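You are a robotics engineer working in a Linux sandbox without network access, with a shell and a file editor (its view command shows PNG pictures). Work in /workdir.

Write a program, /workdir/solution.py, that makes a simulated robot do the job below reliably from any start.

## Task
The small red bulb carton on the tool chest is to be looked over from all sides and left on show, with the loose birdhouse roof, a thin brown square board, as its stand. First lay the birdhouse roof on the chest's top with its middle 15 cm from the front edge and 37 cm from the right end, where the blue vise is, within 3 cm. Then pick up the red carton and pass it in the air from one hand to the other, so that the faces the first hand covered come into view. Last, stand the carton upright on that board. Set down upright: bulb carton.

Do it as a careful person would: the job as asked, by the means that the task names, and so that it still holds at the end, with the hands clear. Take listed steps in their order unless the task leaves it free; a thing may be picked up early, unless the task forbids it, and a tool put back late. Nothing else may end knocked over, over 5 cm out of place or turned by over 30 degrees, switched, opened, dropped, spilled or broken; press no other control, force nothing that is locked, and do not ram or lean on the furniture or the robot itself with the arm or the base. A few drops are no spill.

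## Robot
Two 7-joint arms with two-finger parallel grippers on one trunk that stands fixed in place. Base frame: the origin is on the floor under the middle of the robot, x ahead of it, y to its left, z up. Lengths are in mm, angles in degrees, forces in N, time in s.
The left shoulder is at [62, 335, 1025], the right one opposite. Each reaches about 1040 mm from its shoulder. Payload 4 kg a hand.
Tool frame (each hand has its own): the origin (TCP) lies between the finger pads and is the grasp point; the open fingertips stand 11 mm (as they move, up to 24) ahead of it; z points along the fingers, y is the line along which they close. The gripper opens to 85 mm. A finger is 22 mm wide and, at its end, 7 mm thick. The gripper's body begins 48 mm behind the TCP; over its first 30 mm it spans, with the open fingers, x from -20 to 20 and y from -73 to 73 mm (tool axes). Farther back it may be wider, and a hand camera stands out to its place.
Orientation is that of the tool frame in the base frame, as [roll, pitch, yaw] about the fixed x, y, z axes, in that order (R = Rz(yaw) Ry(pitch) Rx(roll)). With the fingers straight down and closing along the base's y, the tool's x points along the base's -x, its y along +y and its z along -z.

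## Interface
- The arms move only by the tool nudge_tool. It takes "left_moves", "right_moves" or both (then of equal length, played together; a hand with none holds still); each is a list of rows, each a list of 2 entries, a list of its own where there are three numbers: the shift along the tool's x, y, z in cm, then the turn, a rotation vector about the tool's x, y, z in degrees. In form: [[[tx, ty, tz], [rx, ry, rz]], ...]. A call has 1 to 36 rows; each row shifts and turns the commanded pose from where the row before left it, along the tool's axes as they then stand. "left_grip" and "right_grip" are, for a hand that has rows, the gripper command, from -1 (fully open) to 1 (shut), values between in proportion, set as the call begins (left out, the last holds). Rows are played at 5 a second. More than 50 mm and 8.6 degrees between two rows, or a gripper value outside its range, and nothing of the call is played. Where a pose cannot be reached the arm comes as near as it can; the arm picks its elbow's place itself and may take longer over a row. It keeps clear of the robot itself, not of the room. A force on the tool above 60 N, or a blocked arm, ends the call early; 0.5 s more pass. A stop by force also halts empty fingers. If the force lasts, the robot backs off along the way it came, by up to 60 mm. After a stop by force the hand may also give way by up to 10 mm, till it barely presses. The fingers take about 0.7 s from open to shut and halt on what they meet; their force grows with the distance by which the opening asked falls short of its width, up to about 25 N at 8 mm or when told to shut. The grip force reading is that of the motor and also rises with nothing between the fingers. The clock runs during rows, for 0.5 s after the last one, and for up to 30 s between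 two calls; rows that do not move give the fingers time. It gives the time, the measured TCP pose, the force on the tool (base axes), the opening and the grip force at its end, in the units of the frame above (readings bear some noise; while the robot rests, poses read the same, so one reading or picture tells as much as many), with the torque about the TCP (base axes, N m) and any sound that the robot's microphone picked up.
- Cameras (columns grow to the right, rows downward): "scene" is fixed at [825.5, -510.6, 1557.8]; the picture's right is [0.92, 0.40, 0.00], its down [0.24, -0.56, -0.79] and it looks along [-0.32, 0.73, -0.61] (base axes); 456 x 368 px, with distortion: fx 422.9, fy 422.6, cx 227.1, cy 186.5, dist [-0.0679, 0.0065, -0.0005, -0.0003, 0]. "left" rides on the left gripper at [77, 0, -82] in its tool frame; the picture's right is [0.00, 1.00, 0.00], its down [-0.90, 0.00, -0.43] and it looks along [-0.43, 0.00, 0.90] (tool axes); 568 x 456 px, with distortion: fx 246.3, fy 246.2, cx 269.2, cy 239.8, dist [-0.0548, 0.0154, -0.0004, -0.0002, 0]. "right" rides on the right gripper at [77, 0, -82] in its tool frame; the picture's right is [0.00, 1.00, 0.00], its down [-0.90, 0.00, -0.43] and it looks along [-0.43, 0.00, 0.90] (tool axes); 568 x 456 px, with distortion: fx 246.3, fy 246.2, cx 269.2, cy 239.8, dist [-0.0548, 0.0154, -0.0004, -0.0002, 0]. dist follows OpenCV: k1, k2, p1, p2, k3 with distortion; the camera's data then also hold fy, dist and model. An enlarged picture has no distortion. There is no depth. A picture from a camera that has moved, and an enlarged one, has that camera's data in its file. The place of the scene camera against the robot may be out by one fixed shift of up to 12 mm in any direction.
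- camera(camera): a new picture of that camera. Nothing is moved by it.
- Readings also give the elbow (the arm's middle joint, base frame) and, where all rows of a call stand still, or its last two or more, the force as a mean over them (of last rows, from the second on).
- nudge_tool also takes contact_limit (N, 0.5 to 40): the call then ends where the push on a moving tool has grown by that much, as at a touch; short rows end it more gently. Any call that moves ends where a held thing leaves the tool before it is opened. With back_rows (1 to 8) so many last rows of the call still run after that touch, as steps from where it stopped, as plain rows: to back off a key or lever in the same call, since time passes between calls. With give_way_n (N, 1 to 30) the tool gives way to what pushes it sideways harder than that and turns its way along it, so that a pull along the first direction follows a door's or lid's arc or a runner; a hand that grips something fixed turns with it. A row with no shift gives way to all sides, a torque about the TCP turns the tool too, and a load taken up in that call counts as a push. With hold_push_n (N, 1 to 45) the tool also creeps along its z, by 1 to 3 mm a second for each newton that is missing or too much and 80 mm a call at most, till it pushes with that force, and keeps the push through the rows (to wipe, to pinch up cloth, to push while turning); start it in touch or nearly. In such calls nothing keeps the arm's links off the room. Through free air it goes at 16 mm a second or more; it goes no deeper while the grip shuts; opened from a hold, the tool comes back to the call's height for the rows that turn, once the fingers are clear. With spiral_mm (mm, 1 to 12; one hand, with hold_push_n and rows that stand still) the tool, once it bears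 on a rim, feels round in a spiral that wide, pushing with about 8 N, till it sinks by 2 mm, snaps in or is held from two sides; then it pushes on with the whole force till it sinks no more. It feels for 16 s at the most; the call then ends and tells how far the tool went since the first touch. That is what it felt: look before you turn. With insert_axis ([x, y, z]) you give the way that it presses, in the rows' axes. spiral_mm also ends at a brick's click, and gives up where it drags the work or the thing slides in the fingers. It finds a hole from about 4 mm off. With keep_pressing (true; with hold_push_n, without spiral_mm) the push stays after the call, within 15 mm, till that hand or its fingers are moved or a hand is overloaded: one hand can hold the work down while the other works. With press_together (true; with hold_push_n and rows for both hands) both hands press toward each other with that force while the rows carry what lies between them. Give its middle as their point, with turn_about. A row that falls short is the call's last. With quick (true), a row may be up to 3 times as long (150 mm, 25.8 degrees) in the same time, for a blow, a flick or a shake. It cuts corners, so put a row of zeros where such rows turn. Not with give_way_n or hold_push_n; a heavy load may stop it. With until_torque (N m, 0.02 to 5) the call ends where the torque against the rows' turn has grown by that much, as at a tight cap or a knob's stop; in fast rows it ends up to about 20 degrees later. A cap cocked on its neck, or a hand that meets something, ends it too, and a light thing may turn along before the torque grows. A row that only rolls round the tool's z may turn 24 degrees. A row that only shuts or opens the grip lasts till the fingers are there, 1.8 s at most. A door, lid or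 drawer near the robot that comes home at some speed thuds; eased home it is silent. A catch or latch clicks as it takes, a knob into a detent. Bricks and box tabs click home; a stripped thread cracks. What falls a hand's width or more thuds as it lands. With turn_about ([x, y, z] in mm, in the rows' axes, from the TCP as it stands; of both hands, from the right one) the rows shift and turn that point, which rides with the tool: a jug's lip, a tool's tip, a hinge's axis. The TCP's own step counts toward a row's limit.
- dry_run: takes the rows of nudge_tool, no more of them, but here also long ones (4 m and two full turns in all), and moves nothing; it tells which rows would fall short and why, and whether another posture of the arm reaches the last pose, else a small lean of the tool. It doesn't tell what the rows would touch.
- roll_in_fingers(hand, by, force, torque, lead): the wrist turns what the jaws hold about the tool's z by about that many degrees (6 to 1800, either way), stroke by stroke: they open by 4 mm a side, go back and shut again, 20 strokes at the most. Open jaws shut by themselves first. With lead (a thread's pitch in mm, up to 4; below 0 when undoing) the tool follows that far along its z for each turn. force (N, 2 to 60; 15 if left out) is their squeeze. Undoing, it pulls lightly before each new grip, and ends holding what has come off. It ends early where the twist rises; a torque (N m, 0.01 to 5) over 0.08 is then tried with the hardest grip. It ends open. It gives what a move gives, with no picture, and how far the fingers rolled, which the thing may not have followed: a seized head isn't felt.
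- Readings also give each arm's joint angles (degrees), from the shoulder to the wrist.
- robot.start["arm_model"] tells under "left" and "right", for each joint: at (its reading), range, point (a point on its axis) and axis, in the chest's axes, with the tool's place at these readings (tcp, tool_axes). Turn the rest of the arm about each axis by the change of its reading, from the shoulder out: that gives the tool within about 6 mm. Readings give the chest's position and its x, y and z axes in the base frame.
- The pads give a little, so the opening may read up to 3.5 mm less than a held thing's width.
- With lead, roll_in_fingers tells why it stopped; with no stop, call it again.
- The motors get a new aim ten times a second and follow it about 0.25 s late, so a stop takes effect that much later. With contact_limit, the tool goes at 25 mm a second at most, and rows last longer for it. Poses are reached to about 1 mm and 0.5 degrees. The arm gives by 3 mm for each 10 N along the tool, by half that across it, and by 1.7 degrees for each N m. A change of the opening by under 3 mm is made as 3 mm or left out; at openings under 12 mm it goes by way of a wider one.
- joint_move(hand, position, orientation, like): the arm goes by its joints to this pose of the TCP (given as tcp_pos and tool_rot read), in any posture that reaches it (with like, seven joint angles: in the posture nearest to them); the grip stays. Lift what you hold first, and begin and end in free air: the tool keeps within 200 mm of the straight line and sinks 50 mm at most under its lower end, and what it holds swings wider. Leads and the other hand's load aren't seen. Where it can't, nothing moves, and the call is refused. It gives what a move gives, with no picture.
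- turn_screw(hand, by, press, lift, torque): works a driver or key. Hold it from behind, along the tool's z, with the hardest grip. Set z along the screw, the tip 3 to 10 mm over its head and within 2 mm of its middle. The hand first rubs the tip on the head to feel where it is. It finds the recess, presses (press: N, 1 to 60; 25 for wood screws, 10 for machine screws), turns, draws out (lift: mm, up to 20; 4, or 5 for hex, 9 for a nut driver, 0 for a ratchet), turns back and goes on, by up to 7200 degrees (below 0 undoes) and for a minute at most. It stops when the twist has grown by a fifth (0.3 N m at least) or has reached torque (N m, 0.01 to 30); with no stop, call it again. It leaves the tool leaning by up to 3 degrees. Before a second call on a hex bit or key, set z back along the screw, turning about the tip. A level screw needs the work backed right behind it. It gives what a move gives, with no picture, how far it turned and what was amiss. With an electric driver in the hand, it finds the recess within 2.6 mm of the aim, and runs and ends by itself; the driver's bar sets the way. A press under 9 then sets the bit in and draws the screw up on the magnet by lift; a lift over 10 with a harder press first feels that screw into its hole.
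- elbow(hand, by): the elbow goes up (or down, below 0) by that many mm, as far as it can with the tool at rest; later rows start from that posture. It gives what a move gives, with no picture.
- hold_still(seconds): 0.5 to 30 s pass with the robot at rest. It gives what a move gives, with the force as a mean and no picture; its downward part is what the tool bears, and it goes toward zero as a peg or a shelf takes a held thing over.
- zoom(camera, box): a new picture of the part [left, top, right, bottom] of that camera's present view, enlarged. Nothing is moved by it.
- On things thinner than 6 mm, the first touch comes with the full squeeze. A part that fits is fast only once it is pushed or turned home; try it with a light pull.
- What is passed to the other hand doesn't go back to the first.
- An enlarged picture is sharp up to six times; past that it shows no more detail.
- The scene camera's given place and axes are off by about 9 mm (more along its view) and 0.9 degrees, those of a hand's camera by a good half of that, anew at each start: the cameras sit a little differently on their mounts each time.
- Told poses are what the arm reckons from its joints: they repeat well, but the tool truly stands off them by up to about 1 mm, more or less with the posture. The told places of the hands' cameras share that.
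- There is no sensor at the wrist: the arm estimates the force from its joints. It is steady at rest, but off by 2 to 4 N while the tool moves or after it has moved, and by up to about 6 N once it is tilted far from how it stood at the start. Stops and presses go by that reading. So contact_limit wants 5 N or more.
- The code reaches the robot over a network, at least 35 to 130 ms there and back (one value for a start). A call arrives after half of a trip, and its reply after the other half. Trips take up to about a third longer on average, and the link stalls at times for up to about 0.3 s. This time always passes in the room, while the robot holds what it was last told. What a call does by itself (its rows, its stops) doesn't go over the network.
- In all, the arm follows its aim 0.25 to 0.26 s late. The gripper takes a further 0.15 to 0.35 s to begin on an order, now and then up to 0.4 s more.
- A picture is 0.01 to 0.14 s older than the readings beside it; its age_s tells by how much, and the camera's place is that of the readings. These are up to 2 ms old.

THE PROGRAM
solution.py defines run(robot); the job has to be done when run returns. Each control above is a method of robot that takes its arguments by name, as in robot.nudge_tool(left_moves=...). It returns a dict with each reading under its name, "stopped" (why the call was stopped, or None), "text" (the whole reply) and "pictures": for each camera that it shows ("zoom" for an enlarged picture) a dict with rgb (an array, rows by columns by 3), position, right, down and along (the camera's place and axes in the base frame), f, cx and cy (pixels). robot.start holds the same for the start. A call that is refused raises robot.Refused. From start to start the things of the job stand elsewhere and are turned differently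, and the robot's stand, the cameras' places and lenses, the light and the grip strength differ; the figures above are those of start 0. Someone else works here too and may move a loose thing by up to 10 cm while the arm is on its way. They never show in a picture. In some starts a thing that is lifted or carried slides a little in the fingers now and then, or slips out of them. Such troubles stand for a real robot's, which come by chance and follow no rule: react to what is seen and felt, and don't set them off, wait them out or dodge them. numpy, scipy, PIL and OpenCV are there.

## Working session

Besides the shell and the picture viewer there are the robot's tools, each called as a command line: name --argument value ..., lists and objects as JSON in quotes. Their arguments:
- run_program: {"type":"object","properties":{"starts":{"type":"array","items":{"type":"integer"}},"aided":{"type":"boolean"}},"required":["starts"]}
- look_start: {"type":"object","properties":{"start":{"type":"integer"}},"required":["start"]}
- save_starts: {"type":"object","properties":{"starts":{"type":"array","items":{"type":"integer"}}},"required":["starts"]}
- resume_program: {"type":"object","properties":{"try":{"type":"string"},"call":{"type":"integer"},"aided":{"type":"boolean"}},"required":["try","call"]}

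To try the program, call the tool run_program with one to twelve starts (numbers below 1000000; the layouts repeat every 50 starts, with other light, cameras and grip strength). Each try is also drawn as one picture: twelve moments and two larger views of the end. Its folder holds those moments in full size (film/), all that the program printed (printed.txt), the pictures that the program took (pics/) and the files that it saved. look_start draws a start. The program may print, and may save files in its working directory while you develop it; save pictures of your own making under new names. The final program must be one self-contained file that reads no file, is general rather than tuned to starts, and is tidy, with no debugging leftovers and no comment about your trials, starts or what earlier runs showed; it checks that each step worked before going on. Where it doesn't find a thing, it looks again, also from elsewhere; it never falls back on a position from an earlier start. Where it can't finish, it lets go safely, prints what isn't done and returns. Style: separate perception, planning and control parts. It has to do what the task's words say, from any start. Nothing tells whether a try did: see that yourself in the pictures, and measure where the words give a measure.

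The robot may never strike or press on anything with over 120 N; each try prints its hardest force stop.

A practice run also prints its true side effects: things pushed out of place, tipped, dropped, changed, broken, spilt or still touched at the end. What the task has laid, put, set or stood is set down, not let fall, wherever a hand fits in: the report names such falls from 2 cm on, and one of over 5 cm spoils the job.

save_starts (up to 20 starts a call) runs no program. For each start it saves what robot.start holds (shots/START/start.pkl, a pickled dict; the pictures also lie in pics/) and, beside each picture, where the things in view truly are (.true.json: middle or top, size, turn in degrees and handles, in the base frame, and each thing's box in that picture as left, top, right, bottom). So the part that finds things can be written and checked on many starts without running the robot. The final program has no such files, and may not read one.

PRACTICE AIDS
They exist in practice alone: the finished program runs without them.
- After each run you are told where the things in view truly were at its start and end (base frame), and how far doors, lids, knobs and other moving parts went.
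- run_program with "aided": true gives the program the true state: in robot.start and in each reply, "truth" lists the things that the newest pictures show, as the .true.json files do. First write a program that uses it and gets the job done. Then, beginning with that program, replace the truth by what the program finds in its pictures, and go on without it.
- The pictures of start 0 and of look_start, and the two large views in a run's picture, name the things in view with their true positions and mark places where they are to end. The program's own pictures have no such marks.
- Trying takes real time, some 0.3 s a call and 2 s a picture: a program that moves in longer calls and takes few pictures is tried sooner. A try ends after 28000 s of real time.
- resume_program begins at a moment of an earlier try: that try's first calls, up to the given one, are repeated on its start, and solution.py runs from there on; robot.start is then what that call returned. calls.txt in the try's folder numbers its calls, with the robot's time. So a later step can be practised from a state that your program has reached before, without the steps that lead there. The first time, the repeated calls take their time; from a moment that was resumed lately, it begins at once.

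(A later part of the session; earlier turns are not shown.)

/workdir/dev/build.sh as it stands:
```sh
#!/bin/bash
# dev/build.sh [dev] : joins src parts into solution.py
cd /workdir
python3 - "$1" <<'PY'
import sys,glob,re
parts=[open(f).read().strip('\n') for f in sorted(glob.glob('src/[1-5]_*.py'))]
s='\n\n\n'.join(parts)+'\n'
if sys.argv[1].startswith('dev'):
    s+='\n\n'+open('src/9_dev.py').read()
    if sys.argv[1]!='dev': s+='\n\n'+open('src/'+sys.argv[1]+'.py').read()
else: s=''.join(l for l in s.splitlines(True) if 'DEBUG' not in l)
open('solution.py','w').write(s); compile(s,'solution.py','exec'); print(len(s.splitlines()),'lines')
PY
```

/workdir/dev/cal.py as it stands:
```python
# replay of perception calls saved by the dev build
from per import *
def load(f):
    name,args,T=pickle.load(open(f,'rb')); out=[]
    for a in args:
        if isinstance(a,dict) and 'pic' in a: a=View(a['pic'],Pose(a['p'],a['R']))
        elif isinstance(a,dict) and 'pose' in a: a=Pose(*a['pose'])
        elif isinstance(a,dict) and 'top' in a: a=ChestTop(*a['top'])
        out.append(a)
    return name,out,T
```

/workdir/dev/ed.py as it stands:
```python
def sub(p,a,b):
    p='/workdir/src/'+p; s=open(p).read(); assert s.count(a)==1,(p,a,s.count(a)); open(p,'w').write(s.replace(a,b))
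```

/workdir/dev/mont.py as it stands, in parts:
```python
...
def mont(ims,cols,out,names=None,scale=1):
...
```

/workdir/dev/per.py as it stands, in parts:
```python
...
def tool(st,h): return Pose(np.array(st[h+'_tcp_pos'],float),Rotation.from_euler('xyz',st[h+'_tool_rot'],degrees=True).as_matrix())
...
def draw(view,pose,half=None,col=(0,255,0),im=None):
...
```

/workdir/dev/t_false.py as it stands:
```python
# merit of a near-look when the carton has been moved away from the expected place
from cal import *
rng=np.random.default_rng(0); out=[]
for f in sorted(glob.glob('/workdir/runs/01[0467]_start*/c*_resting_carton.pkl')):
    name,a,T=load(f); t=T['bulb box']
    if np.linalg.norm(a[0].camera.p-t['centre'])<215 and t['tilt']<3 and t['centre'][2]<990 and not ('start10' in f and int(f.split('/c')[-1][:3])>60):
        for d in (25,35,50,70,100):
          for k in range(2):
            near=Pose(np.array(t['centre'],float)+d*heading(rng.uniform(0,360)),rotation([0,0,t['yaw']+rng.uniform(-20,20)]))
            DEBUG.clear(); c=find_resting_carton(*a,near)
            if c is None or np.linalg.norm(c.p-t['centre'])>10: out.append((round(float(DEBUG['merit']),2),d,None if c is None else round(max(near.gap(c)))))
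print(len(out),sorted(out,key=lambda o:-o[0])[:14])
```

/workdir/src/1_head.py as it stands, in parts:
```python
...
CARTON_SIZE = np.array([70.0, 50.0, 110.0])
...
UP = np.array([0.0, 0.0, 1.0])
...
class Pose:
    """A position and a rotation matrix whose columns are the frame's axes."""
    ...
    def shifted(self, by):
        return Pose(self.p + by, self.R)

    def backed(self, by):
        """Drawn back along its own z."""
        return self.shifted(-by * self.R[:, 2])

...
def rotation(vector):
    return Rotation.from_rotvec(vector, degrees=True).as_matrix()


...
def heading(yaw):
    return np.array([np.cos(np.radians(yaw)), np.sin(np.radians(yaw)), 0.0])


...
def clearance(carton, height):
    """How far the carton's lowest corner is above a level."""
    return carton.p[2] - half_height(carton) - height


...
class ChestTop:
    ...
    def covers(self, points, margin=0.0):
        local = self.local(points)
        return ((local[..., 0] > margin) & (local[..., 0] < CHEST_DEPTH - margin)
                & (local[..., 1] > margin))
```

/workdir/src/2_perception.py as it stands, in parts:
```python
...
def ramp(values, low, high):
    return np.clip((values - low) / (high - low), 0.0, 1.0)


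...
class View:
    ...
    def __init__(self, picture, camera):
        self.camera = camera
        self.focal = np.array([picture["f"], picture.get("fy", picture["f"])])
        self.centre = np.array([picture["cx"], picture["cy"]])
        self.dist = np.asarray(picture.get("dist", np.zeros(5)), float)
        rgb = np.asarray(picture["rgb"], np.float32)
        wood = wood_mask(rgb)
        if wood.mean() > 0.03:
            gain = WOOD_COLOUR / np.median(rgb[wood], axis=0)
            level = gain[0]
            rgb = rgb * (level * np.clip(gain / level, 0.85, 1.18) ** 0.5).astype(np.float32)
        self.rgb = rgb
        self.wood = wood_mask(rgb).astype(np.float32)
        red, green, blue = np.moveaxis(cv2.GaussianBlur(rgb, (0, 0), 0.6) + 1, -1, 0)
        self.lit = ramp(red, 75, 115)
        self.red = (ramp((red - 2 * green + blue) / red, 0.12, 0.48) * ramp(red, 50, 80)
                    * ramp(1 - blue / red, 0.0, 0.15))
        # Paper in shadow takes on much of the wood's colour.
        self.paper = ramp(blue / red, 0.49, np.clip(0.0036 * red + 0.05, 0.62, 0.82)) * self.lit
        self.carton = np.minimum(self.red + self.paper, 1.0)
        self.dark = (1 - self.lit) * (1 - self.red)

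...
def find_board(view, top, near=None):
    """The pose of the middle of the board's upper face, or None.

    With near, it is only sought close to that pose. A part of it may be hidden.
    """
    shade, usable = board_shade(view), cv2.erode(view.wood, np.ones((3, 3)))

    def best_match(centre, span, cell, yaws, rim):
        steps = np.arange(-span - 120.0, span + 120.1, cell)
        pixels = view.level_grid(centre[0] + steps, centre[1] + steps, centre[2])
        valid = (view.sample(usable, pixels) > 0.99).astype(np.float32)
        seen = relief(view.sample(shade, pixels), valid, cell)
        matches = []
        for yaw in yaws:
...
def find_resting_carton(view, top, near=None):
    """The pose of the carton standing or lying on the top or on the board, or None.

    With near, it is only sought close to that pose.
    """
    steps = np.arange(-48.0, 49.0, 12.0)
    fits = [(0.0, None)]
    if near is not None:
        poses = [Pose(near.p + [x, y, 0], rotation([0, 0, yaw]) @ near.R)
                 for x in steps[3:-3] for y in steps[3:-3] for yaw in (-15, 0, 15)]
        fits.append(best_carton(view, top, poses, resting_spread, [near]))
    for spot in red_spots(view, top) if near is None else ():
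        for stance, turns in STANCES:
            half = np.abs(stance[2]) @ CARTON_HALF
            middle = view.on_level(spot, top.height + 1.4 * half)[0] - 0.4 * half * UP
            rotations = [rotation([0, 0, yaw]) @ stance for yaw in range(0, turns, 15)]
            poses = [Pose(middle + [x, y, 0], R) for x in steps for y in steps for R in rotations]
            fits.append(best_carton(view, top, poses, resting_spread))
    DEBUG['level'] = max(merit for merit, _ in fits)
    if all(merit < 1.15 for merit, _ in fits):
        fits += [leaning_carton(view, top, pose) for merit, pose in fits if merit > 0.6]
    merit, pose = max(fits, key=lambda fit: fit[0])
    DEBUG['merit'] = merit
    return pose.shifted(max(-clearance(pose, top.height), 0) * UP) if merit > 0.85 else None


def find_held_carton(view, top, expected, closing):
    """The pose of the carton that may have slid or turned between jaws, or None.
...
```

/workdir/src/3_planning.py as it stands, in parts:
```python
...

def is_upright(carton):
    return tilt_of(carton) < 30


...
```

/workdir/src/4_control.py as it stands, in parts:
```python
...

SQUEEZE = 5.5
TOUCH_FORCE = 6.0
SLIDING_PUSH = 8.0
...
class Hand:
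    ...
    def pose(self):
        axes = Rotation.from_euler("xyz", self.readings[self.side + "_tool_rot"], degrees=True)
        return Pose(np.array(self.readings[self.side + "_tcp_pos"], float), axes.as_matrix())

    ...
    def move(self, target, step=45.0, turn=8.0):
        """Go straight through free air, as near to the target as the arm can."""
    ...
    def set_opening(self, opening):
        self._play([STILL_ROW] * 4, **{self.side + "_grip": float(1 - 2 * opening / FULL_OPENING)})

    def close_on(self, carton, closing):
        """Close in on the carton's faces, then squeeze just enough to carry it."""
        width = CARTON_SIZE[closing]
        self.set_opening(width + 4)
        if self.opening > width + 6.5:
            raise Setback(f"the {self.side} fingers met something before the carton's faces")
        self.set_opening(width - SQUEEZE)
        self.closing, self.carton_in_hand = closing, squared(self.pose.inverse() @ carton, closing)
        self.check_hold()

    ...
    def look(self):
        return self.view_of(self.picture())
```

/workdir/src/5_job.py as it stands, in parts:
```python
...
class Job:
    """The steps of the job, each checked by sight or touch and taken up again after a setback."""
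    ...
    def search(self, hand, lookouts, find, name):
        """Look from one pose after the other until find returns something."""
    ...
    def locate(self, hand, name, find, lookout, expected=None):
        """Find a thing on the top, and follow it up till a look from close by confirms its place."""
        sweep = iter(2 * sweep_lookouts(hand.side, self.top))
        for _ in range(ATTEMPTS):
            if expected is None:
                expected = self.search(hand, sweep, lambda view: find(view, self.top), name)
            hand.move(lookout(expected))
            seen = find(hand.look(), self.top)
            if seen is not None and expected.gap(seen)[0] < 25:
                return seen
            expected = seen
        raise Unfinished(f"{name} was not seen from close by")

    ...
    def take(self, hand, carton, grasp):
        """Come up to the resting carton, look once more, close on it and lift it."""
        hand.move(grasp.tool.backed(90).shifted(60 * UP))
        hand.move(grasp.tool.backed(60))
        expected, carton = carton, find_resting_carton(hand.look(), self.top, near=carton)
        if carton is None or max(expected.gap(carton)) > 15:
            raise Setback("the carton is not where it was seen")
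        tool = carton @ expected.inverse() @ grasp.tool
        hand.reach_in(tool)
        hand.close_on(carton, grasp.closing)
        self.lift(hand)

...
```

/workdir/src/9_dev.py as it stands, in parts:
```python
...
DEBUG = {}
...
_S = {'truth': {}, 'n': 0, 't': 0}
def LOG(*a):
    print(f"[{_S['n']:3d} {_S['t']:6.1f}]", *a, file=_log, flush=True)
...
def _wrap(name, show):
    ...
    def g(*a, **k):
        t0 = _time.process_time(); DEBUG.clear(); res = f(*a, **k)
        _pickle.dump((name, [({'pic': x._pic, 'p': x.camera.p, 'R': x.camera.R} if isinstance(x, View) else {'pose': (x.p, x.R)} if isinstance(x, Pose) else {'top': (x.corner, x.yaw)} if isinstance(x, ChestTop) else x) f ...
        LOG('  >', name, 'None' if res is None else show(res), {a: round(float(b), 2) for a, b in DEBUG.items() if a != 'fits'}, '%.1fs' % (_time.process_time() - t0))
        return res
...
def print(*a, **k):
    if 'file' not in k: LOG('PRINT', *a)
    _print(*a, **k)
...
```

```bash
cd /workdir/dev; cat > /tmp/v3.py <<'EOF'
import sys; sys.path.insert(0,'/workdir/dev')
from cal import *
from PIL import Image
rng=np.random.default_rng(0); ims=[]
for f in sorted(glob.glob('/workdir/runs/01[0467]_start*/c*_resting_carton.pkl')):
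    name,a,T=load(f); t=T['bulb box']
    if np.linalg.norm(a[0].camera.p-t['centre'])<215 and t['tilt']<3 and t['centre'][2]<990 and not ('start10' in f and int(f.split('/c')[-1][:3])>60):
        for d in (25,35,50,70,100):
          for k in range(2):
            near=Pose(np.array(t['centre'],float)+d*heading(rng.uniform(0,360)),rotation([0,0,t['yaw']+rng.uniform(-20,20)]))
            if d!=70: continue
            DEBUG.clear(); c=find_resting_carton(*a,near)
            if c is not None and np.linalg.norm(c.p-t['centre'])>10: print(f,DEBUG['fits']); ims.append(draw(a[0],c))
n,a,T=load('/workdir/runs/017_start10/c043_find_resting_carton.pkl'); t=T['bulb box']; v=a[0]
DEBUG.clear(); find_resting_carton(*a,Pose(np.array(t['centre'],float),rotation([0,0,t['yaw']]))); print(DEBUG['fits'])
ims.append((np.dstack([v.red,v.paper,v.dark])*255).astype(np.uint8))
mont(ims,2,'/workdir/pics/t.png',scale=0.8)
EOF
python3 /tmp/v3.py
```

```text
/workdir/runs/010_start27/c041_find_resting_carton.pkl [(0.43, 0.04), (0.75, 0.32), (0.75, 0.32), (0.7, 0.22), (0.75, 0.32), (0.75, 0.3), (0.74, 0.32), (0.75, 0.3), (0.75, 0.3), (0.73, 0.28)]
/workdir/runs/010_start27/c041_find_resting_carton.pkl [(0.76, 0.28), (0.71, 0.24), (0.76, 0.28), (0.71, 0.24), (0.75, 0.32), (0.74, 0.3), (0.74, 0.32), (0.75, 0.3), (0.75, 0.3), (0.73, 0.28)]
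/workdir/runs/014_start27/c043_find_resting_carton.pkl [(0.58, 0.07), (0.74, 0.26), (0.76, 0.3), (0.67, 0.18), (0.69, 0.03), (0.76, 0.28), (0.75, 0.3), (0.75, 0.28), (0.75, 0.28), (0.71, 0.3)]
[(0.52, 0.44), (0.52, 0.43), (0.58, 0.26), (0.52, 0.43), (0.52, 0.44), (0.53, 0.47), (0.55, 0.34), (0.53, 0.47), (0.57, 0.45), (0.54, 0.4)]
```

View /workdir/pics/t.png

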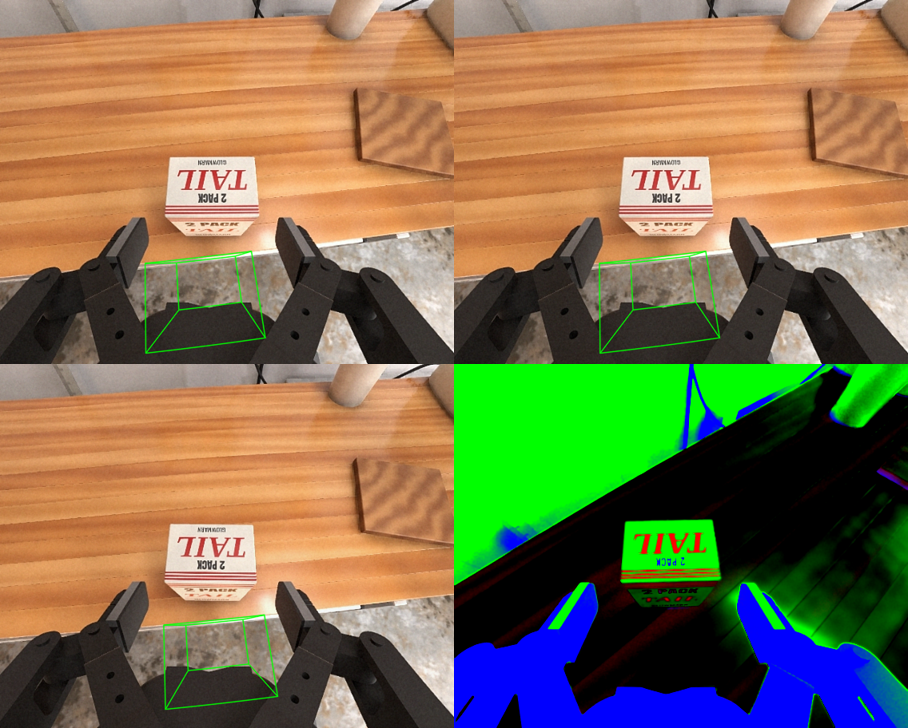

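```bash
cd /workdir/dev; python3 - <<'EOF'
from ed import sub
sub('2_perception.py','''ramp(blue / red, 0.49, np.clip(0.0036 * red + 0.05, 0.62, 0.82))''','''ramp(blue / red, 0.47, np.clip(0.0037 * red, 0.58, 0.82))''')
sub('2_perception.py','for x in steps[3:-3] for y in steps[3:-3]','for x in steps[2:-2] for y in steps[2:-2]')
sub('2_perception.py','''    return pose.shifted(max(-clearance(pose, top.height), 0) * UP) if merit > 0.85 else None
''','''    if merit < (0.85 if near is None else 0.68):
        return None
    return pose.shifted(max(-clearance(pose, top.height), 0) * UP)
''')
sub('2_perception.py','''    With near, it is only sought close to that pose.
    """
    steps''','''    With near, it is only sought close to that pose, and a weaker likeness will do.
    """
    steps''')
sub('5_job.py','''            seen = find(hand.look(), self.top)
''','''            view = hand.look()
            seen = find(view, self.top) or find(view, self.top, near=expected)
''')
sub('5_job.py','''        hand.move(grasp.tool.backed(60))
        expected, carton = carton, find_resting_carton(hand.look(), self.top, near=carton)
        if carton is None''','''        expected = carton
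        for lookout in last_lookouts(grasp):
            hand.move(lookout)
            carton = find_resting_carton(hand.look(), self.top, near=expected)
            if carton is not None:
                break
        if carton is None''')
sub('3_planning.py','''def is_upright(''','''def last_lookouts(grasp):
    """Poses just short of a grasp: in line with it, and to either side of that line."""
    return [grasp.tool @ Pose(np.array(offset, float), np.eye(3))
            for offset in ([0, 0, -60], [0, 70, -100], [0, -70, -100])]


def is_upright(''')
sub('9_dev.py',"""for x in a], dict""","""for x in list(a) + list(k.values())], dict""")
EOF
time python3 t_all.py 010 014 016 017; python3 t_false.py
cat > /tmp/v4.py <<'EOF'
import sys; sys.path.insert(0,'/workdir/dev')
from cal import *
ims=[]
for s in (5,9):
    f=sorted(glob.glob(f'/workdir/runs/017_start{s}/c*find_held_carton.pkl'))[3]; n,a,T=load(f); t=T['birdhouse roof']
    ims.append(draw(a[0],Pose(np.array(t['centre'],float),rotation([0,0,t['yaw']])),np.array([70,70,5.5])))
mont(ims,2,'/workdir/pics/t.png',scale=0.9)
EOF
python3 /tmp/v4.py
```

```text
rest upright 65 merit [0.75, 1.13, 1.18, 1.28] err [ 3.7  6.4 11.2] tilt [0.2 1.5] none 1
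rest lying 14 merit [1.09, 1.16, 1.33, 1.37] err [4.3 7.1 8.4] tilt [0.1 0.1] none 0
near upright 21 merit [0.92, 0.95, 1.23, 1.29] err [1.6 3.5 6.3] tilt [0.2 0.3] none 0
held upright 99 merit [0.98, 1.05, 1.09, 1.14] err [2.  3.3 4.3] tilt [0.9 1.3] none 0
   014_start1/c197_f rest 0.75 nan nan
   017_start10/c043_ near 0.92 2.0 0.1
   017_start10/c058_ near 0.95 2.1 0.2
   017_start11/c086_ held 0.98 0.9 0.4
   017_start11/c077_ held 1.01 0.9 0.2
   017_start11/c074_ held 1.02 1.1 0.4
   010_start17/c034_ rest 1.22 8.8 0.0
   010_start17/c080_ rest 1.12 9.9 0.1
   010_start2/c041_f rest 1.21 9.4 0.1
   014_start1/c074_f rest 1.41 8.4 0.1
   014_start1/c166_f rest 1.18 11.2 0.0
107 [(0.94, 70, 15), (0.93, 70, 27), (0.93, 50, 38), (0.93, 70, 24), (0.59, 50, None), (0.56, 50, None), (0.52, 50, None), (0.5, 50, None), (0.47, 50, None), (0.45, 50, None), (0.41, 50, None), (0.4, 50, None), (0.39, 50, None), (0.23, 50, None)]
real	1m17.286s
user	2m24.966s
sys	0m6.673s
```

View /workdir/pics/t.png

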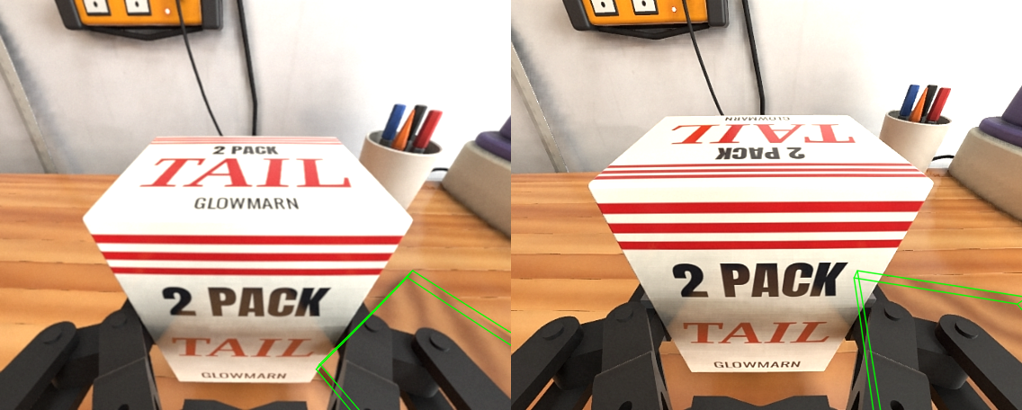

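```bash
cd /workdir/dev; python3 - <<'EOF'
from ed import sub
sub('2_perception.py','''    if merit < (0.85 if near is None else 0.68):''','''    if merit < (0.85 if near is None else 0.68) or not top.covers(pose.p):''')
EOF
cd ..; dev/build.sh dev
```

```text
1357 lines
```

run_program --starts '[10,13,14,15,16,18]' --aided true

```text
start 10: the program ran to its end; ended at 131 s after 91 calls; force stops 0; side effects: none; picture: runs/018_start10/film.png
truly, at the start (base frame, mm): birdhouse roof middle [752.0, 118.0, 935.0], turned 2.0 degrees; tool chest top top [805.0, 530.0, 930.0], turned -90.0 degrees; bulb box middle [856.0, 397.0, 985.0], turned 52.0 degrees; bench vise screw middle [540.0, -305.0, 1003.0], turned to 3780.0 degrees (shut 0.0, open 7200.0); tool chest key middle [582.0, 400.0, 879.0], turned to -0.0 degrees (shut 0.0, open 90.0); bench vise jaw middle [647.0, -330.0, 1009.0], slid to 42.0 (shut 0.0, open 80.0)
truly, at the end (base frame, mm): birdhouse roof middle [719.0, -84.0, 935.0], turned 2.0 degrees; tool chest top top [805.0, 530.0, 930.0], turned -90.0 degrees; bulb box middle [721.0, -84.0, 996.0], turned -1.0 degrees; bench vise screw middle [540.0, -305.0, 1003.0], turned to 3780.0 degrees (shut 0.0, open 7200.0); bench vise jaw middle [647.0, -330.0, 1009.0], slid to 42.0 (shut 0.0, open 80.0); marker middle [886.0, -132.0, 1000.0], turned -8.0 degrees; pencil middle [886.0, -108.0, 1000.0], turned -15.0 degrees; marker middle [910.0, -108.0, 1000.0], turned -23.0 degrees; pen cup middle [898.0, -120.0, 980.0], turned 0.0 degrees; marker middle [910.0, -132.0, 1000.0], turned -59.0 degrees; yard tool battery middle [938.0, -345.0, 1074.0], turned 0.0 degrees; big battery charger middle [938.0, -345.0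, 975.0], turned 0.0 degrees
truly, parts that move: bench vise screw turns from 0 (shut) to 7200 (open) degrees: 3780 at the start, 3780 to 3780 on the way, 3780 at the end; tool chest key turns from 0 (shut) to 90 (open) degrees: -0 at the start, -0 to -0 on the way, -0 at the end; bench vise jaw slides from 0 (shut) to 80 (open) mm: 42 at the start, 42 to 42 on the way, 42 at the end; top wide chest drawer slides from 0 (shut) to 340 (open) mm: 0 at the start, 0 to 0 on the way, 0 at the end; fourth wide chest drawer slides from 0 (shut) to 340 (open) mm: 0 at the start, 0 to 0 on the way, 0 at the end; power station switch turns from 0 (shut) to 50 (open) degrees: 50 at the start, 50 to 50 on the way, 50 at the end
Done: the carton stands on the birdhouse roof.

start 13: the program ran to its end; ended at 123 s after 92 calls; force stops 0; side effects: none; picture: runs/018_start13/film.png
truly, at the start (base frame, mm): birdhouse roof middle [651.0, -63.0, 935.0], turned -61.0 degrees; tool chest top top [805.0, 530.0, 930.0], turned -90.0 degrees; bulb box middle [762.0, 395.0, 985.0], turned 172.0 degrees; bench vise screw middle [540.0, -305.0, 1003.0], turned to 3780.0 degrees (shut 0.0, open 7200.0); bench vise jaw middle [647.0, -330.0, 1009.0], slid to 42.0 (shut 0.0, open 80.0)
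truly, at the end (base frame, mm): birdhouse roof middle [720.0, -84.0, 935.0], turned -64.0 degrees; tool chest top top [805.0, 530.0, 930.0], turned -90.0 degrees; bulb box middle [720.0, -84.0, 996.0], turned 90.0 degrees; bench vise screw middle [540.0, -305.0, 1003.0], turned to 3780.0 degrees (shut 0.0, open 7200.0); bench vise jaw middle [647.0, -330.0, 1009.0], slid to 42.0 (shut 0.0, open 80.0); pencil middle [973.0, -194.0, 1000.0], turned -34.0 degrees; marker middle [973.0, -218.0, 1000.0], turned -36.0 degrees; marker middle [997.0, -194.0, 1000.0], turned -37.0 degrees; pen cup middle [985.0, -206.0, 980.0], turned 0.0 degrees; yard tool battery middle [938.0, -345.0, 1074.0], turned 0.0 degrees; marker middle [997.0, -218.0, 1000.0], turned -37.0 degrees; big battery charger middle [938.0, -345.0, 975.0], turned 0.0 degrees
truly, parts that move: bench vise screw turns from 0 (shut) to 7200 (open) degrees: 3780 at the start, 3780 to 3780 on the way, 3780 at the end; bench vise jaw slides from 0 (shut) to 80 (open) mm: 42 at the start, 42 to 42 on the way, 42 at the end; tool chest key turns from 0 (shut) to 90 (open) degrees: -0 at the start, -0 to -0 on the way, -0 at the end; top wide chest drawer slides from 0 (shut) to 340 (open) mm: 0 at the start, 0 to 0 on the way, 0 at the end; tool chest door turns from 0 (shut) to 100 (open) degrees: 0 at the start, 0 to 0 on the way, 0 at the end; fourth wide chest drawer slides from 0 (shut) to 340 (open) mm: 0 at the start, 0 to 0 on the way, 0 at the end; third wide chest drawer slides from 0 (shut) to 340 (open) mm: 0 at the start, 0 to 0 on the way, 0 at the end; power station switch turns from 0 (shut) to 50 (open) degrees: 50 at the start, 50 to 50 on the way, 50 at the end
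Done: the carton stands on the birdhouse roof.

start 14: the program ran to its end; ended at 131 s after 96 calls; force stops 0; side effects: none; picture: runs/018_start14/film.png
truly, at the start (base frame, mm): birdhouse roof middle [717.0, 70.0, 935.0], turned -104.0 degrees; bulb box middle [689.0, 408.0, 985.0], turned -135.0 degrees; bench vise screw middle [540.0, -255.0, 1003.0], turned to 3780.0 degrees (shut 0.0, open 7200.0); bench vise jaw middle [647.0, -280.0, 1009.0], slid to 42.0 (shut 0.0, open 80.0); marker middle [852.0, -82.0, 1000.0], turned -13.0 degrees; pencil middle [852.0, -58.0, 1000.0], turned -43.0 degrees
truly, at the end (base frame, mm): birdhouse roof middle [722.0, -40.0, 935.0], turned -104.0 degrees; tool chest top top [805.0, 580.0, 930.0], turned -90.0 degrees; bulb box middle [723.0, -39.0, 996.0], turned 90.0 degrees; bench vise screw middle [540.0, -255.0, 1003.0], turned to 3780.0 degrees (shut 0.0, open 7200.0); marker middle [852.0, -82.0, 1000.0], turned -13.0 degrees; pencil middle [852.0, -58.0, 1000.0], turned -43.0 degrees; bench vise jaw middle [647.0, -280.0, 1009.0], slid to 42.0 (shut 0.0, open 80.0); marker middle [876.0, -58.0, 1000.0], turned -41.0 degrees; marker middle [876.0, -82.0, 1000.0], turned -67.0 degrees; pen cup middle [864.0, -70.0, 980.0], turned 0.0 degrees; yard tool battery middle [938.0, -295.0, 1074.0], turned 0.0 degrees; big battery charger middle [938.0, -295.0, 975.0], turned 0.0 degrees
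truly, parts that move: bench vise screw turns from 0 (shut) to 7200 (open) degrees: 3780 at the start, 3780 to 3780 on the way, 3780 at the end; bench vise jaw slides from 0 (shut) to 80 (open) mm: 42 at the start, 42 to 42 on the way, 42 at the end; tool chest key turns from 0 (shut) to 90 (open) degrees: -0 at the start, -0 to -0 on the way, -0 at the end; top wide chest drawer slides from 0 (shut) to 340 (open) mm: 0 at the start, 0 to 0 on the way, 0 at the end; fourth wide chest drawer slides from 0 (shut) to 340 (open) mm: 0 at the start, 0 to 0 on the way, 0 at the end; third wide chest drawer slides from 0 (shut) to 340 (open) mm: 0 at the start, 0 to 0 on the way, 0 at the end; power station switch turns from 0 (shut) to 50 (open) degrees: 50 at the start, 50 to 50 on the way, 50 at the end
Done: the carton stands on the birdhouse roof.

start 15: the program ran to its end; ended at 135 s after 94 calls; force stops 0; side effects: none; picture: runs/018_start15/film.png
truly, at the start (base frame, mm): birdhouse roof middle [741.0, 179.0, 935.0], turned 21.0 degrees; tool chest top top [755.0, 530.0, 930.0], turned -90.0 degrees; bulb box middle [792.0, 470.0, 985.0], turned 166.0 degrees; bench vise screw middle [490.0, -305.0, 1003.0], turned to 3780.0 degrees (shut 0.0, open 7200.0); bench vise jaw middle [597.0, -330.0, 1009.0], slid to 42.0 (shut 0.0, open 80.0)
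truly, at the end (base frame, mm): birdhouse roof middle [673.0, -82.0, 935.0], turned 20.0 degrees; tool chest top top [755.0, 530.0, 930.0], turned -90.0 degrees; bulb box middle [677.0, -82.0, 996.0], turned 90.0 degrees; bench vise screw middle [490.0, -305.0, 1003.0], turned to 3780.0 degrees (shut 0.0, open 7200.0); bench vise jaw middle [597.0, -330.0, 1009.0], slid to 42.0 (shut 0.0, open 80.0); marker middle [923.0, -37.0, 1000.0], turned -42.0 degrees; pencil middle [923.0, -13.0, 1000.0], turned -40.0 degrees; pen cup middle [935.0, -25.0, 980.0], turned 0.0 degrees; marker middle [947.0, -37.0, 1000.0], turned -37.0 degrees; marker middle [947.0, -13.0, 1000.0], turned -43.0 degrees; yard tool battery middle [888.0, -345.0, 1074.0], turned 0.0 degrees; big battery charger middle [888.0, -345.0, 975.0], turned 0.0 degrees
truly, parts that move: bench vise screw turns from 0 (shut) to 7200 (open) degrees: 3780 at the start, 3780 to 3780 on the way, 3780 at the end; bench vise jaw slides from 0 (shut) to 80 (open) mm: 42 at the start, 42 to 42 on the way, 42 at the end; tool chest key turns from 0 (shut) to 90 (open) degrees: -0 at the start, -0 to -0 on the way, -0 at the end; top wide chest drawer slides from 0 (shut) to 340 (open) mm: 0 at the start, 0 to 0 on the way, 0 at the end; fourth wide chest drawer slides from 0 (shut) to 340 (open) mm: 0 at the start, 0 to 0 on the way, 0 at the end; power station switch turns from 0 (shut) to 50 (open) degrees: 50 at the start, 50 to 50 on the way, 50 at the end; third wide chest drawer slides from 0 (shut) to 340 (open) mm: 0 at the start, 0 to 0 on the way, 0 at the end
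Done: the carton stands on the birdhouse roof.

start 16: the program ran to its end; ended at 132 s after 93 calls; force stops 0; side effects: none; picture: runs/018_start16/film.png
truly, at the start (base frame, mm): birdhouse roof middle [640.0, 28.0, 935.0], turned -165.0 degrees; tool chest top top [755.0, 530.0, 930.0], turned -90.0 degrees; bulb box middle [820.0, 274.0, 985.0], turned -66.0 degrees; bench vise screw middle [490.0, -305.0, 1003.0], turned to 3780.0 degrees (shut 0.0, open 7200.0); bench vise jaw middle [597.0, -330.0, 1009.0], slid to 42.0 (shut 0.0, open 80.0); tool chest key middle [532.0, 400.0, 879.0], turned to -0.0 degrees (shut 0.0, open 90.0)
truly, at the end (base frame, mm): birdhouse roof middle [670.0, -89.0, 935.0], turned -165.0 degrees; tool chest top top [755.0, 530.0, 930.0], turned -90.0 degrees; bulb box middle [669.0, -88.0, 996.0], turned -180.0 degrees; bench vise screw middle [490.0, -305.0, 1003.0], turned to 3780.0 degrees (shut 0.0, open 7200.0); bench vise jaw middle [597.0, -330.0, 1009.0], slid to 42.0 (shut 0.0, open 80.0); marker middle [923.0, -50.0, 1000.0], turned -41.0 degrees; pencil middle [923.0, -26.0, 1000.0], turned -39.0 degrees; pen cup middle [935.0, -38.0, 980.0], turned 0.0 degrees; marker middle [947.0, -50.0, 1000.0], turned -42.0 degrees; marker middle [947.0, -26.0, 1000.0], turned -39.0 degrees; yard tool battery middle [888.0, -345.0, 1074.0], turned 0.0 degrees; big battery charger middle [888.0, -345.0, 975.0], turned 0.0 degrees
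truly, parts that move: bench vise screw turns from 0 (shut) to 7200 (open) degrees: 3780 at the start, 3780 to 3780 on the way, 3780 at the end; bench vise jaw slides from 0 (shut) to 80 (open) mm: 42 at the start, 42 to 42 on the way, 42 at the end; tool chest key turns from 0 (shut) to 90 (open) degrees: -0 at the start, -0 to -0 on the way, -0 at the end; top wide chest drawer slides from 0 (shut) to 340 (open) mm: 0 at the start, 0 to 0 on the way, 0 at the end; fourth wide chest drawer slides from 0 (shut) to 340 (open) mm: 0 at the start, 0 to 0 on the way, 0 at the end; power station switch turns from 0 (shut) to 50 (open) degrees: 50 at the start, 50 to 50 on the way, 50 at the end
Done: the carton stands on the birdhouse roof.

start 18: the program ran to its end; ended at 129 s after 91 calls; force stops 0; side effects: none; picture: runs/018_start18/film.png
truly, at the start (base frame, mm): birdhouse roof middle [794.0, -84.0, 935.0], turned 154.0 degrees; tool chest top top [805.0, 480.0, 930.0], turned -90.0 degrees; bulb box middle [725.0, 200.0, 985.0], turned -146.0 degrees; bench vise screw middle [540.0, -355.0, 1003.0], turned to 3780.0 degrees (shut 0.0, open 7200.0); bench vise jaw middle [647.0, -380.0, 1009.0], slid to 42.0 (shut 0.0, open 80.0)
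truly, at the end (base frame, mm): birdhouse roof middle [724.0, -141.0, 935.0], turned 154.0 degrees; tool chest top top [805.0, 480.0, 930.0], turned -90.0 degrees; bulb box middle [727.0, -140.0, 996.0], turned -180.0 degrees; bench vise screw middle [540.0, -355.0, 1003.0], turned to 3780.0 degrees (shut 0.0, open 7200.0); bench vise jaw middle [647.0, -380.0, 1009.0], slid to 42.0 (shut 0.0, open 80.0); marker middle [932.0, -182.0, 1000.0], turned -12.0 degrees; pencil middle [932.0, -158.0, 1000.0], turned -44.0 degrees; pen cup middle [944.0, -170.0, 980.0], turned 0.0 degrees; marker middle [956.0, -158.0, 1000.0], turned -24.0 degrees; marker middle [956.0, -182.0, 1000.0], turned -28.0 degrees; yard tool battery middle [938.0, -395.0, 1074.0], turned 0.0 degrees; big battery charger middle [938.0, -395.0, 975.0], turned 0.0 degrees
truly, parts that move: bench vise screw turns from 0 (shut) to 7200 (open) degrees: 3780 at the start, 3780 to 3780 on the way, 3780 at the end; bench vise jaw slides from 0 (shut) to 80 (open) mm: 42 at the start, 42 to 42 on the way, 42 at the end; tool chest key turns from 0 (shut) to 90 (open) degrees: -0 at the start, -0 to -0 on the way, -0 at the end; top wide chest drawer slides from 0 (shut) to 340 (open) mm: 0 at the start, 0 to 0 on the way, 0 at the end; fourth wide chest drawer slides from 0 (shut) to 340 (open) mm: 0 at the start, 0 to 0 on the way, 0 at the end; third wide chest drawer slides from 0 (shut) to 340 (open) mm: 0 at the start, 0 to 0 on the way, 0 at the end; power station switch turns from 0 (shut) to 50 (open) degrees: 50 at the start, 50 to 50 on the way, 50 at the end
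Done: the carton stands on the birdhouse roof.
```

```bash
cd /workdir; cat > dev/trouble.py <<'EOF'
# dev/trouble.py RUN...: moved things, slides in the fingers, grip forces, mount fallbacks
import sys,glob,re,numpy as np
for d in sum((sorted(glob.glob(f'/workdir/runs/{r}_start*'),key=lambda d:int(d.split('start')[1])) for r in sys.argv[1:]),[]):
    L=open(d+'/log.txt').read().splitlines(); out=[]; tcp={}; held={}; last=''; pos={}; F=[]; rel={}; gr={}
    for l in L:
        m=re.search(r'\[ *(\d+) +[\d.]+\] (nudge|joint) ([lr]) \d+ (\{.*\})? *\[([^\]]*)\].* op ([\d.]+) ([\d.]+)',l)
        if m:
            h=m[3]; tcp[h]=np.array(m[5].split(),float); last=l; held[h]=float(m[7])>5
            if 'grip' in l and held[h]: F.append(float(m[7]))
            if not held[h]: rel.pop(h,None)
        m=re.search(r'\[ *(\d+) .*TRUTH (bulb box|birdhouse roof) \[([^\]]*)\] (\S+) (\S+)',l)
        if m:
            p=np.array(m[3].split(','),float); o=pos.get(m[2]); pos[m[2]]=p
            if o is None: continue
            if m[2]=='birdhouse roof':
                if 'hold_push' not in last and np.linalg.norm(p-o)>4: out.append(f'c{m[1]} board moved {p-o}')
            elif not any(held.values()):
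                if np.linalg.norm(p-o)>6: out.append(f'c{m[1]} carton moved {p-o} tilt {m[5]}')
            else:
                for h in held:
                    if held[h]:
                        z=p[2]-tcp[h][2]
                        if h in rel and abs(z-rel[h][0])+abs(float(m[5])-rel[h][1])>4.5: out.append(f'c{m[1]} {h} slid {z-rel[h][0]:.0f} tilt {m[5]}')
                        rel[h]=z,float(m[5])
    mn=''.join('-' if 'None' in l else '+' for l in L if 'find_mount' in l)
    mm=[float(x) for l in L for x in re.findall(r"'merit': ([\d.]+)",l)]; bb=[float(x) for l in L for x in re.findall(r"'board': ([\d.]+)",l)]
    print(d.split('/')[-1],'F',F,mn,'merit>=%.2f board>=%.2f'%(min(mm or [9]),min(bb or [9])),'; '.join(out), '| OOR' if any('OUT-OF' in l for l in L) else '', '| NONE' if any('None' in l and 'mount' not in l for l in L) else '')
EOF
python3 dev/trouble.py 016 017 018
```

```text
016_start0 F [11.5, 12.2] +-+ merit>=1.06 board>=0.63 c55 l slid -7 tilt 0  
017_start3 F [11.6, 12.7] ++ merit>=1.02 board>=0.67   
017_start5 F [9.8, 10.7] ++ merit>=1.03 board>=0.71   
017_start7 F [11.4, 12.3] +-+ merit>=1.10 board>=0.76   
017_start8 F [13.2, 17.8] ++ merit>=1.05 board>=0.68   
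017_start9 F [16.4, 18.0] +-+ merit>=1.03 board>=0.73   
017_start10 F [] ++ merit>=0.69 board>=0.90   | NONE
017_start11 F [12.7, 16.8] +-+ merit>=1.03 board>=0.71   
017_start12 F [22.0, 25.7] ++ merit>=1.06 board>=0.67   
018_start10 F [18.2, 19.7] ++ merit>=0.92 board>=0.72   
018_start13 F [15.9, 16.8] ++ merit>=1.11 board>=0.65   
018_start14 F [18.9, 20.4] +-+ merit>=1.00 board>=0.77   
018_start15 F [13.1, 14.6] ++ merit>=1.09 board>=0.67   
018_start16 F [16.0, 19.4] ++ merit>=1.09 board>=0.75   
018_start18 F [14.8, 17.0] ++ merit>=0.90 board>=0.68   
```

```bash
cd /workdir; python3 - <<'EOF'
import sys; sys.path.insert(0,'/workdir/dev')
from ed import sub
sub('4_control.py','''SQUEEZE = 5.5
''','''SQUEEZES = (4.5, 7.5)
ENOUGH_GRIP = 11.0
''')
sub('4_control.py','''        self.set_opening(width - SQUEEZE)
''','''        for squeeze in SQUEEZES:
            self.set_opening(width - squeeze)
            if self.readings[self.side + "_grasp_force"] > ENOUGH_GRIP:
                break
''')
EOF
cat > src/devhook.py <<'EOF'
# dev: troubles made on purpose, chosen by the carton's x at the start
HOOKS = {762: ('board-late', [10, 62]), 689: ('board-early', [-30, 80]), 792: ('slide', 3), 820: ('slide', 5), 725: ('board-late', [55, -45]),
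         710: ('board-late', [-20, 95]), 898: ('slide', 4), 590: ('slide', 7), 737: ('board-late', [-40, -55])}
_goal = board_goal
def board_goal(top):
    m = HOOKS[int(_S['x0'])]
    return _goal(top) + ([*m[1], 0] if m[0].startswith('board') and not _S.get('done') else 0)
def _restore(job):
    _S['done'] = True; job.board.p[:2] = board_goal(job.top)[:2]; LOG('BOARD "MOVED"')
_pc, _sc, _sh = Job.pass_carton, Job.stand_carton, Job.see_held_carton
def pc(job):
    if HOOKS[int(_S['x0'])][0] == 'board-early' and not _S.get('done'): _restore(job)
    _pc(job)
def sc(job):
    if HOOKS[int(_S['x0'])][0] == 'board-late' and not _S.get('done'): _restore(job)
    _sc(job)
def sh(job, h):
    c = _sh(job, h); _S['looks'] = _S.get('looks', 0) + 1; m = HOOKS[int(_S['x0'])]
    if m[0] == 'slide' and _S['looks'] == m[1]:
        w = CARTON_SIZE[h.closing]; h.set_opening(w + 1); h.set_opening(w - 5); LOG('SLID')
    return c
Job.pass_carton, Job.stand_carton, Job.see_held_carton = pc, sc, sh
_run0 = _run
def _run(robot):
    _S['x0'] = _S['truth']['bulb box']['centre'][0]; _run0(robot)
EOF
dev/build.sh devhook
```

```text
1388 lines
```

run_program --starts '[13,16]' --aided true

```text
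start 13: the program ran to its end; ended at 224 s after 162 calls; force stops 0; side effects: none; picture: runs/019_start13/film.png
truly, at the start (base frame, mm): birdhouse roof middle [651.0, -63.0, 935.0], turned -61.0 degrees; tool chest top top [805.0, 530.0, 930.0], turned -90.0 degrees; bulb box middle [762.0, 395.0, 985.0], turned 172.0 degrees; bench vise screw middle [540.0, -305.0, 1003.0], turned to 3780.0 degrees (shut 0.0, open 7200.0); bench vise jaw middle [647.0, -330.0, 1009.0], slid to 42.0 (shut 0.0, open 80.0)
truly, at the end (base frame, mm): birdhouse roof middle [723.0, -85.0, 935.0], turned -62.0 degrees; tool chest top top [805.0, 530.0, 930.0], turned -90.0 degrees; bulb box middle [726.0, -86.0, 996.0], turned 90.0 degrees; bench vise jaw middle [647.0, -330.0, 1009.0], slid to 42.0 (shut 0.0, open 80.0); bench vise screw middle [540.0, -305.0, 1003.0], turned to 3780.0 degrees (shut 0.0, open 7200.0); pencil middle [973.0, -194.0, 1000.0], turned -34.0 degrees; marker middle [973.0, -218.0, 1000.0], turned -36.0 degrees; yard tool battery middle [938.0, -345.0, 1074.0], turned 0.0 degrees; marker middle [997.0, -194.0, 1000.0], turned -37.0 degrees; marker middle [997.0, -218.0, 1000.0], turned -37.0 degrees; pen cup middle [985.0, -206.0, 980.0], turned 0.0 degrees
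truly, parts that move: bench vise screw turns from 0 (shut) to 7200 (open) degrees: 3780 at the start, 3780 to 3780 on the way, 3780 at the end; bench vise jaw slides from 0 (shut) to 80 (open) mm: 42 at the start, 42 to 42 on the way, 42 at the end; tool chest key turns from 0 (shut) to 90 (open) degrees: -0 at the start, -0 to -0 on the way, -0 at the end; top wide chest drawer slides from 0 (shut) to 340 (open) mm: 0 at the start, 0 to 0 on the way, 0 at the end; tool chest door turns from 0 (shut) to 100 (open) degrees: 0 at the start, 0 to 0 on the way, 0 at the end; fourth wide chest drawer slides from 0 (shut) to 340 (open) mm: 0 at the start, 0 to 0 on the way, 0 at the end; power station switch turns from 0 (shut) to 50 (open) degrees: 50 at the start, 50 to 50 on the way, 50 at the end
Trying again: the birdhouse roof is no longer seen in its place.
Done: the carton stands on the birdhouse roof.

start 16: the program ran to its end; ended at 143 s after 94 calls; force stops 0; side effects: none; picture: runs/019_start16/film.png
truly, at the start (base frame, mm): birdhouse roof middle [640.0, 28.0, 935.0], turned -165.0 degrees; tool chest top top [755.0, 530.0, 930.0], turned -90.0 degrees; bulb box middle [820.0, 274.0, 985.0], turned -66.0 degrees; bench vise screw middle [490.0, -305.0, 1003.0], turned to 3780.0 degrees (shut 0.0, open 7200.0); bench vise jaw middle [597.0, -330.0, 1009.0], slid to 42.0 (shut 0.0, open 80.0); tool chest key middle [532.0, 400.0, 879.0], turned to -0.0 degrees (shut 0.0, open 90.0)
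truly, at the end (base frame, mm): birdhouse roof middle [673.0, -89.0, 935.0], turned -162.0 degrees; tool chest top top [755.0, 530.0, 930.0], turned -90.0 degrees; bulb box middle [672.0, -86.0, 996.0], turned -180.0 degrees; bench vise screw middle [490.0, -305.0, 1003.0], turned to 3780.0 degrees (shut 0.0, open 7200.0); bench vise jaw middle [597.0, -330.0, 1009.0], slid to 42.0 (shut 0.0, open 80.0); marker middle [923.0, -50.0, 1000.0], turned -41.0 degrees; pencil middle [923.0, -26.0, 1000.0], turned -39.0 degrees; marker middle [947.0, -50.0, 1000.0], turned -42.0 degrees; pen cup middle [935.0, -38.0, 980.0], turned 0.0 degrees; marker middle [947.0, -26.0, 1000.0], turned -39.0 degrees; yard tool battery middle [888.0, -345.0, 1074.0], turned 0.0 degrees
truly, parts that move: bench vise screw turns from 0 (shut) to 7200 (open) degrees: 3780 at the start, 3780 to 3780 on the way, 3780 at the end; bench vise jaw slides from 0 (shut) to 80 (open) mm: 42 at the start, 42 to 42 on the way, 42 at the end; tool chest key turns from 0 (shut) to 90 (open) degrees: -0 at the start, -0 to -0 on the way, -0 at the end; top wide chest drawer slides from 0 (shut) to 340 (open) mm: 0 at the start, 0 to 0 on the way, 0 at the end; fourth wide chest drawer slides from 0 (shut) to 340 (open) mm: 0 at the start, 0 to 0 on the way, 0 at the end; power station switch turns from 0 (shut) to 50 (open) degrees: 50 at the start, 50 to 50 on the way, 50 at the end
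Done: the carton stands on the birdhouse roof.
```

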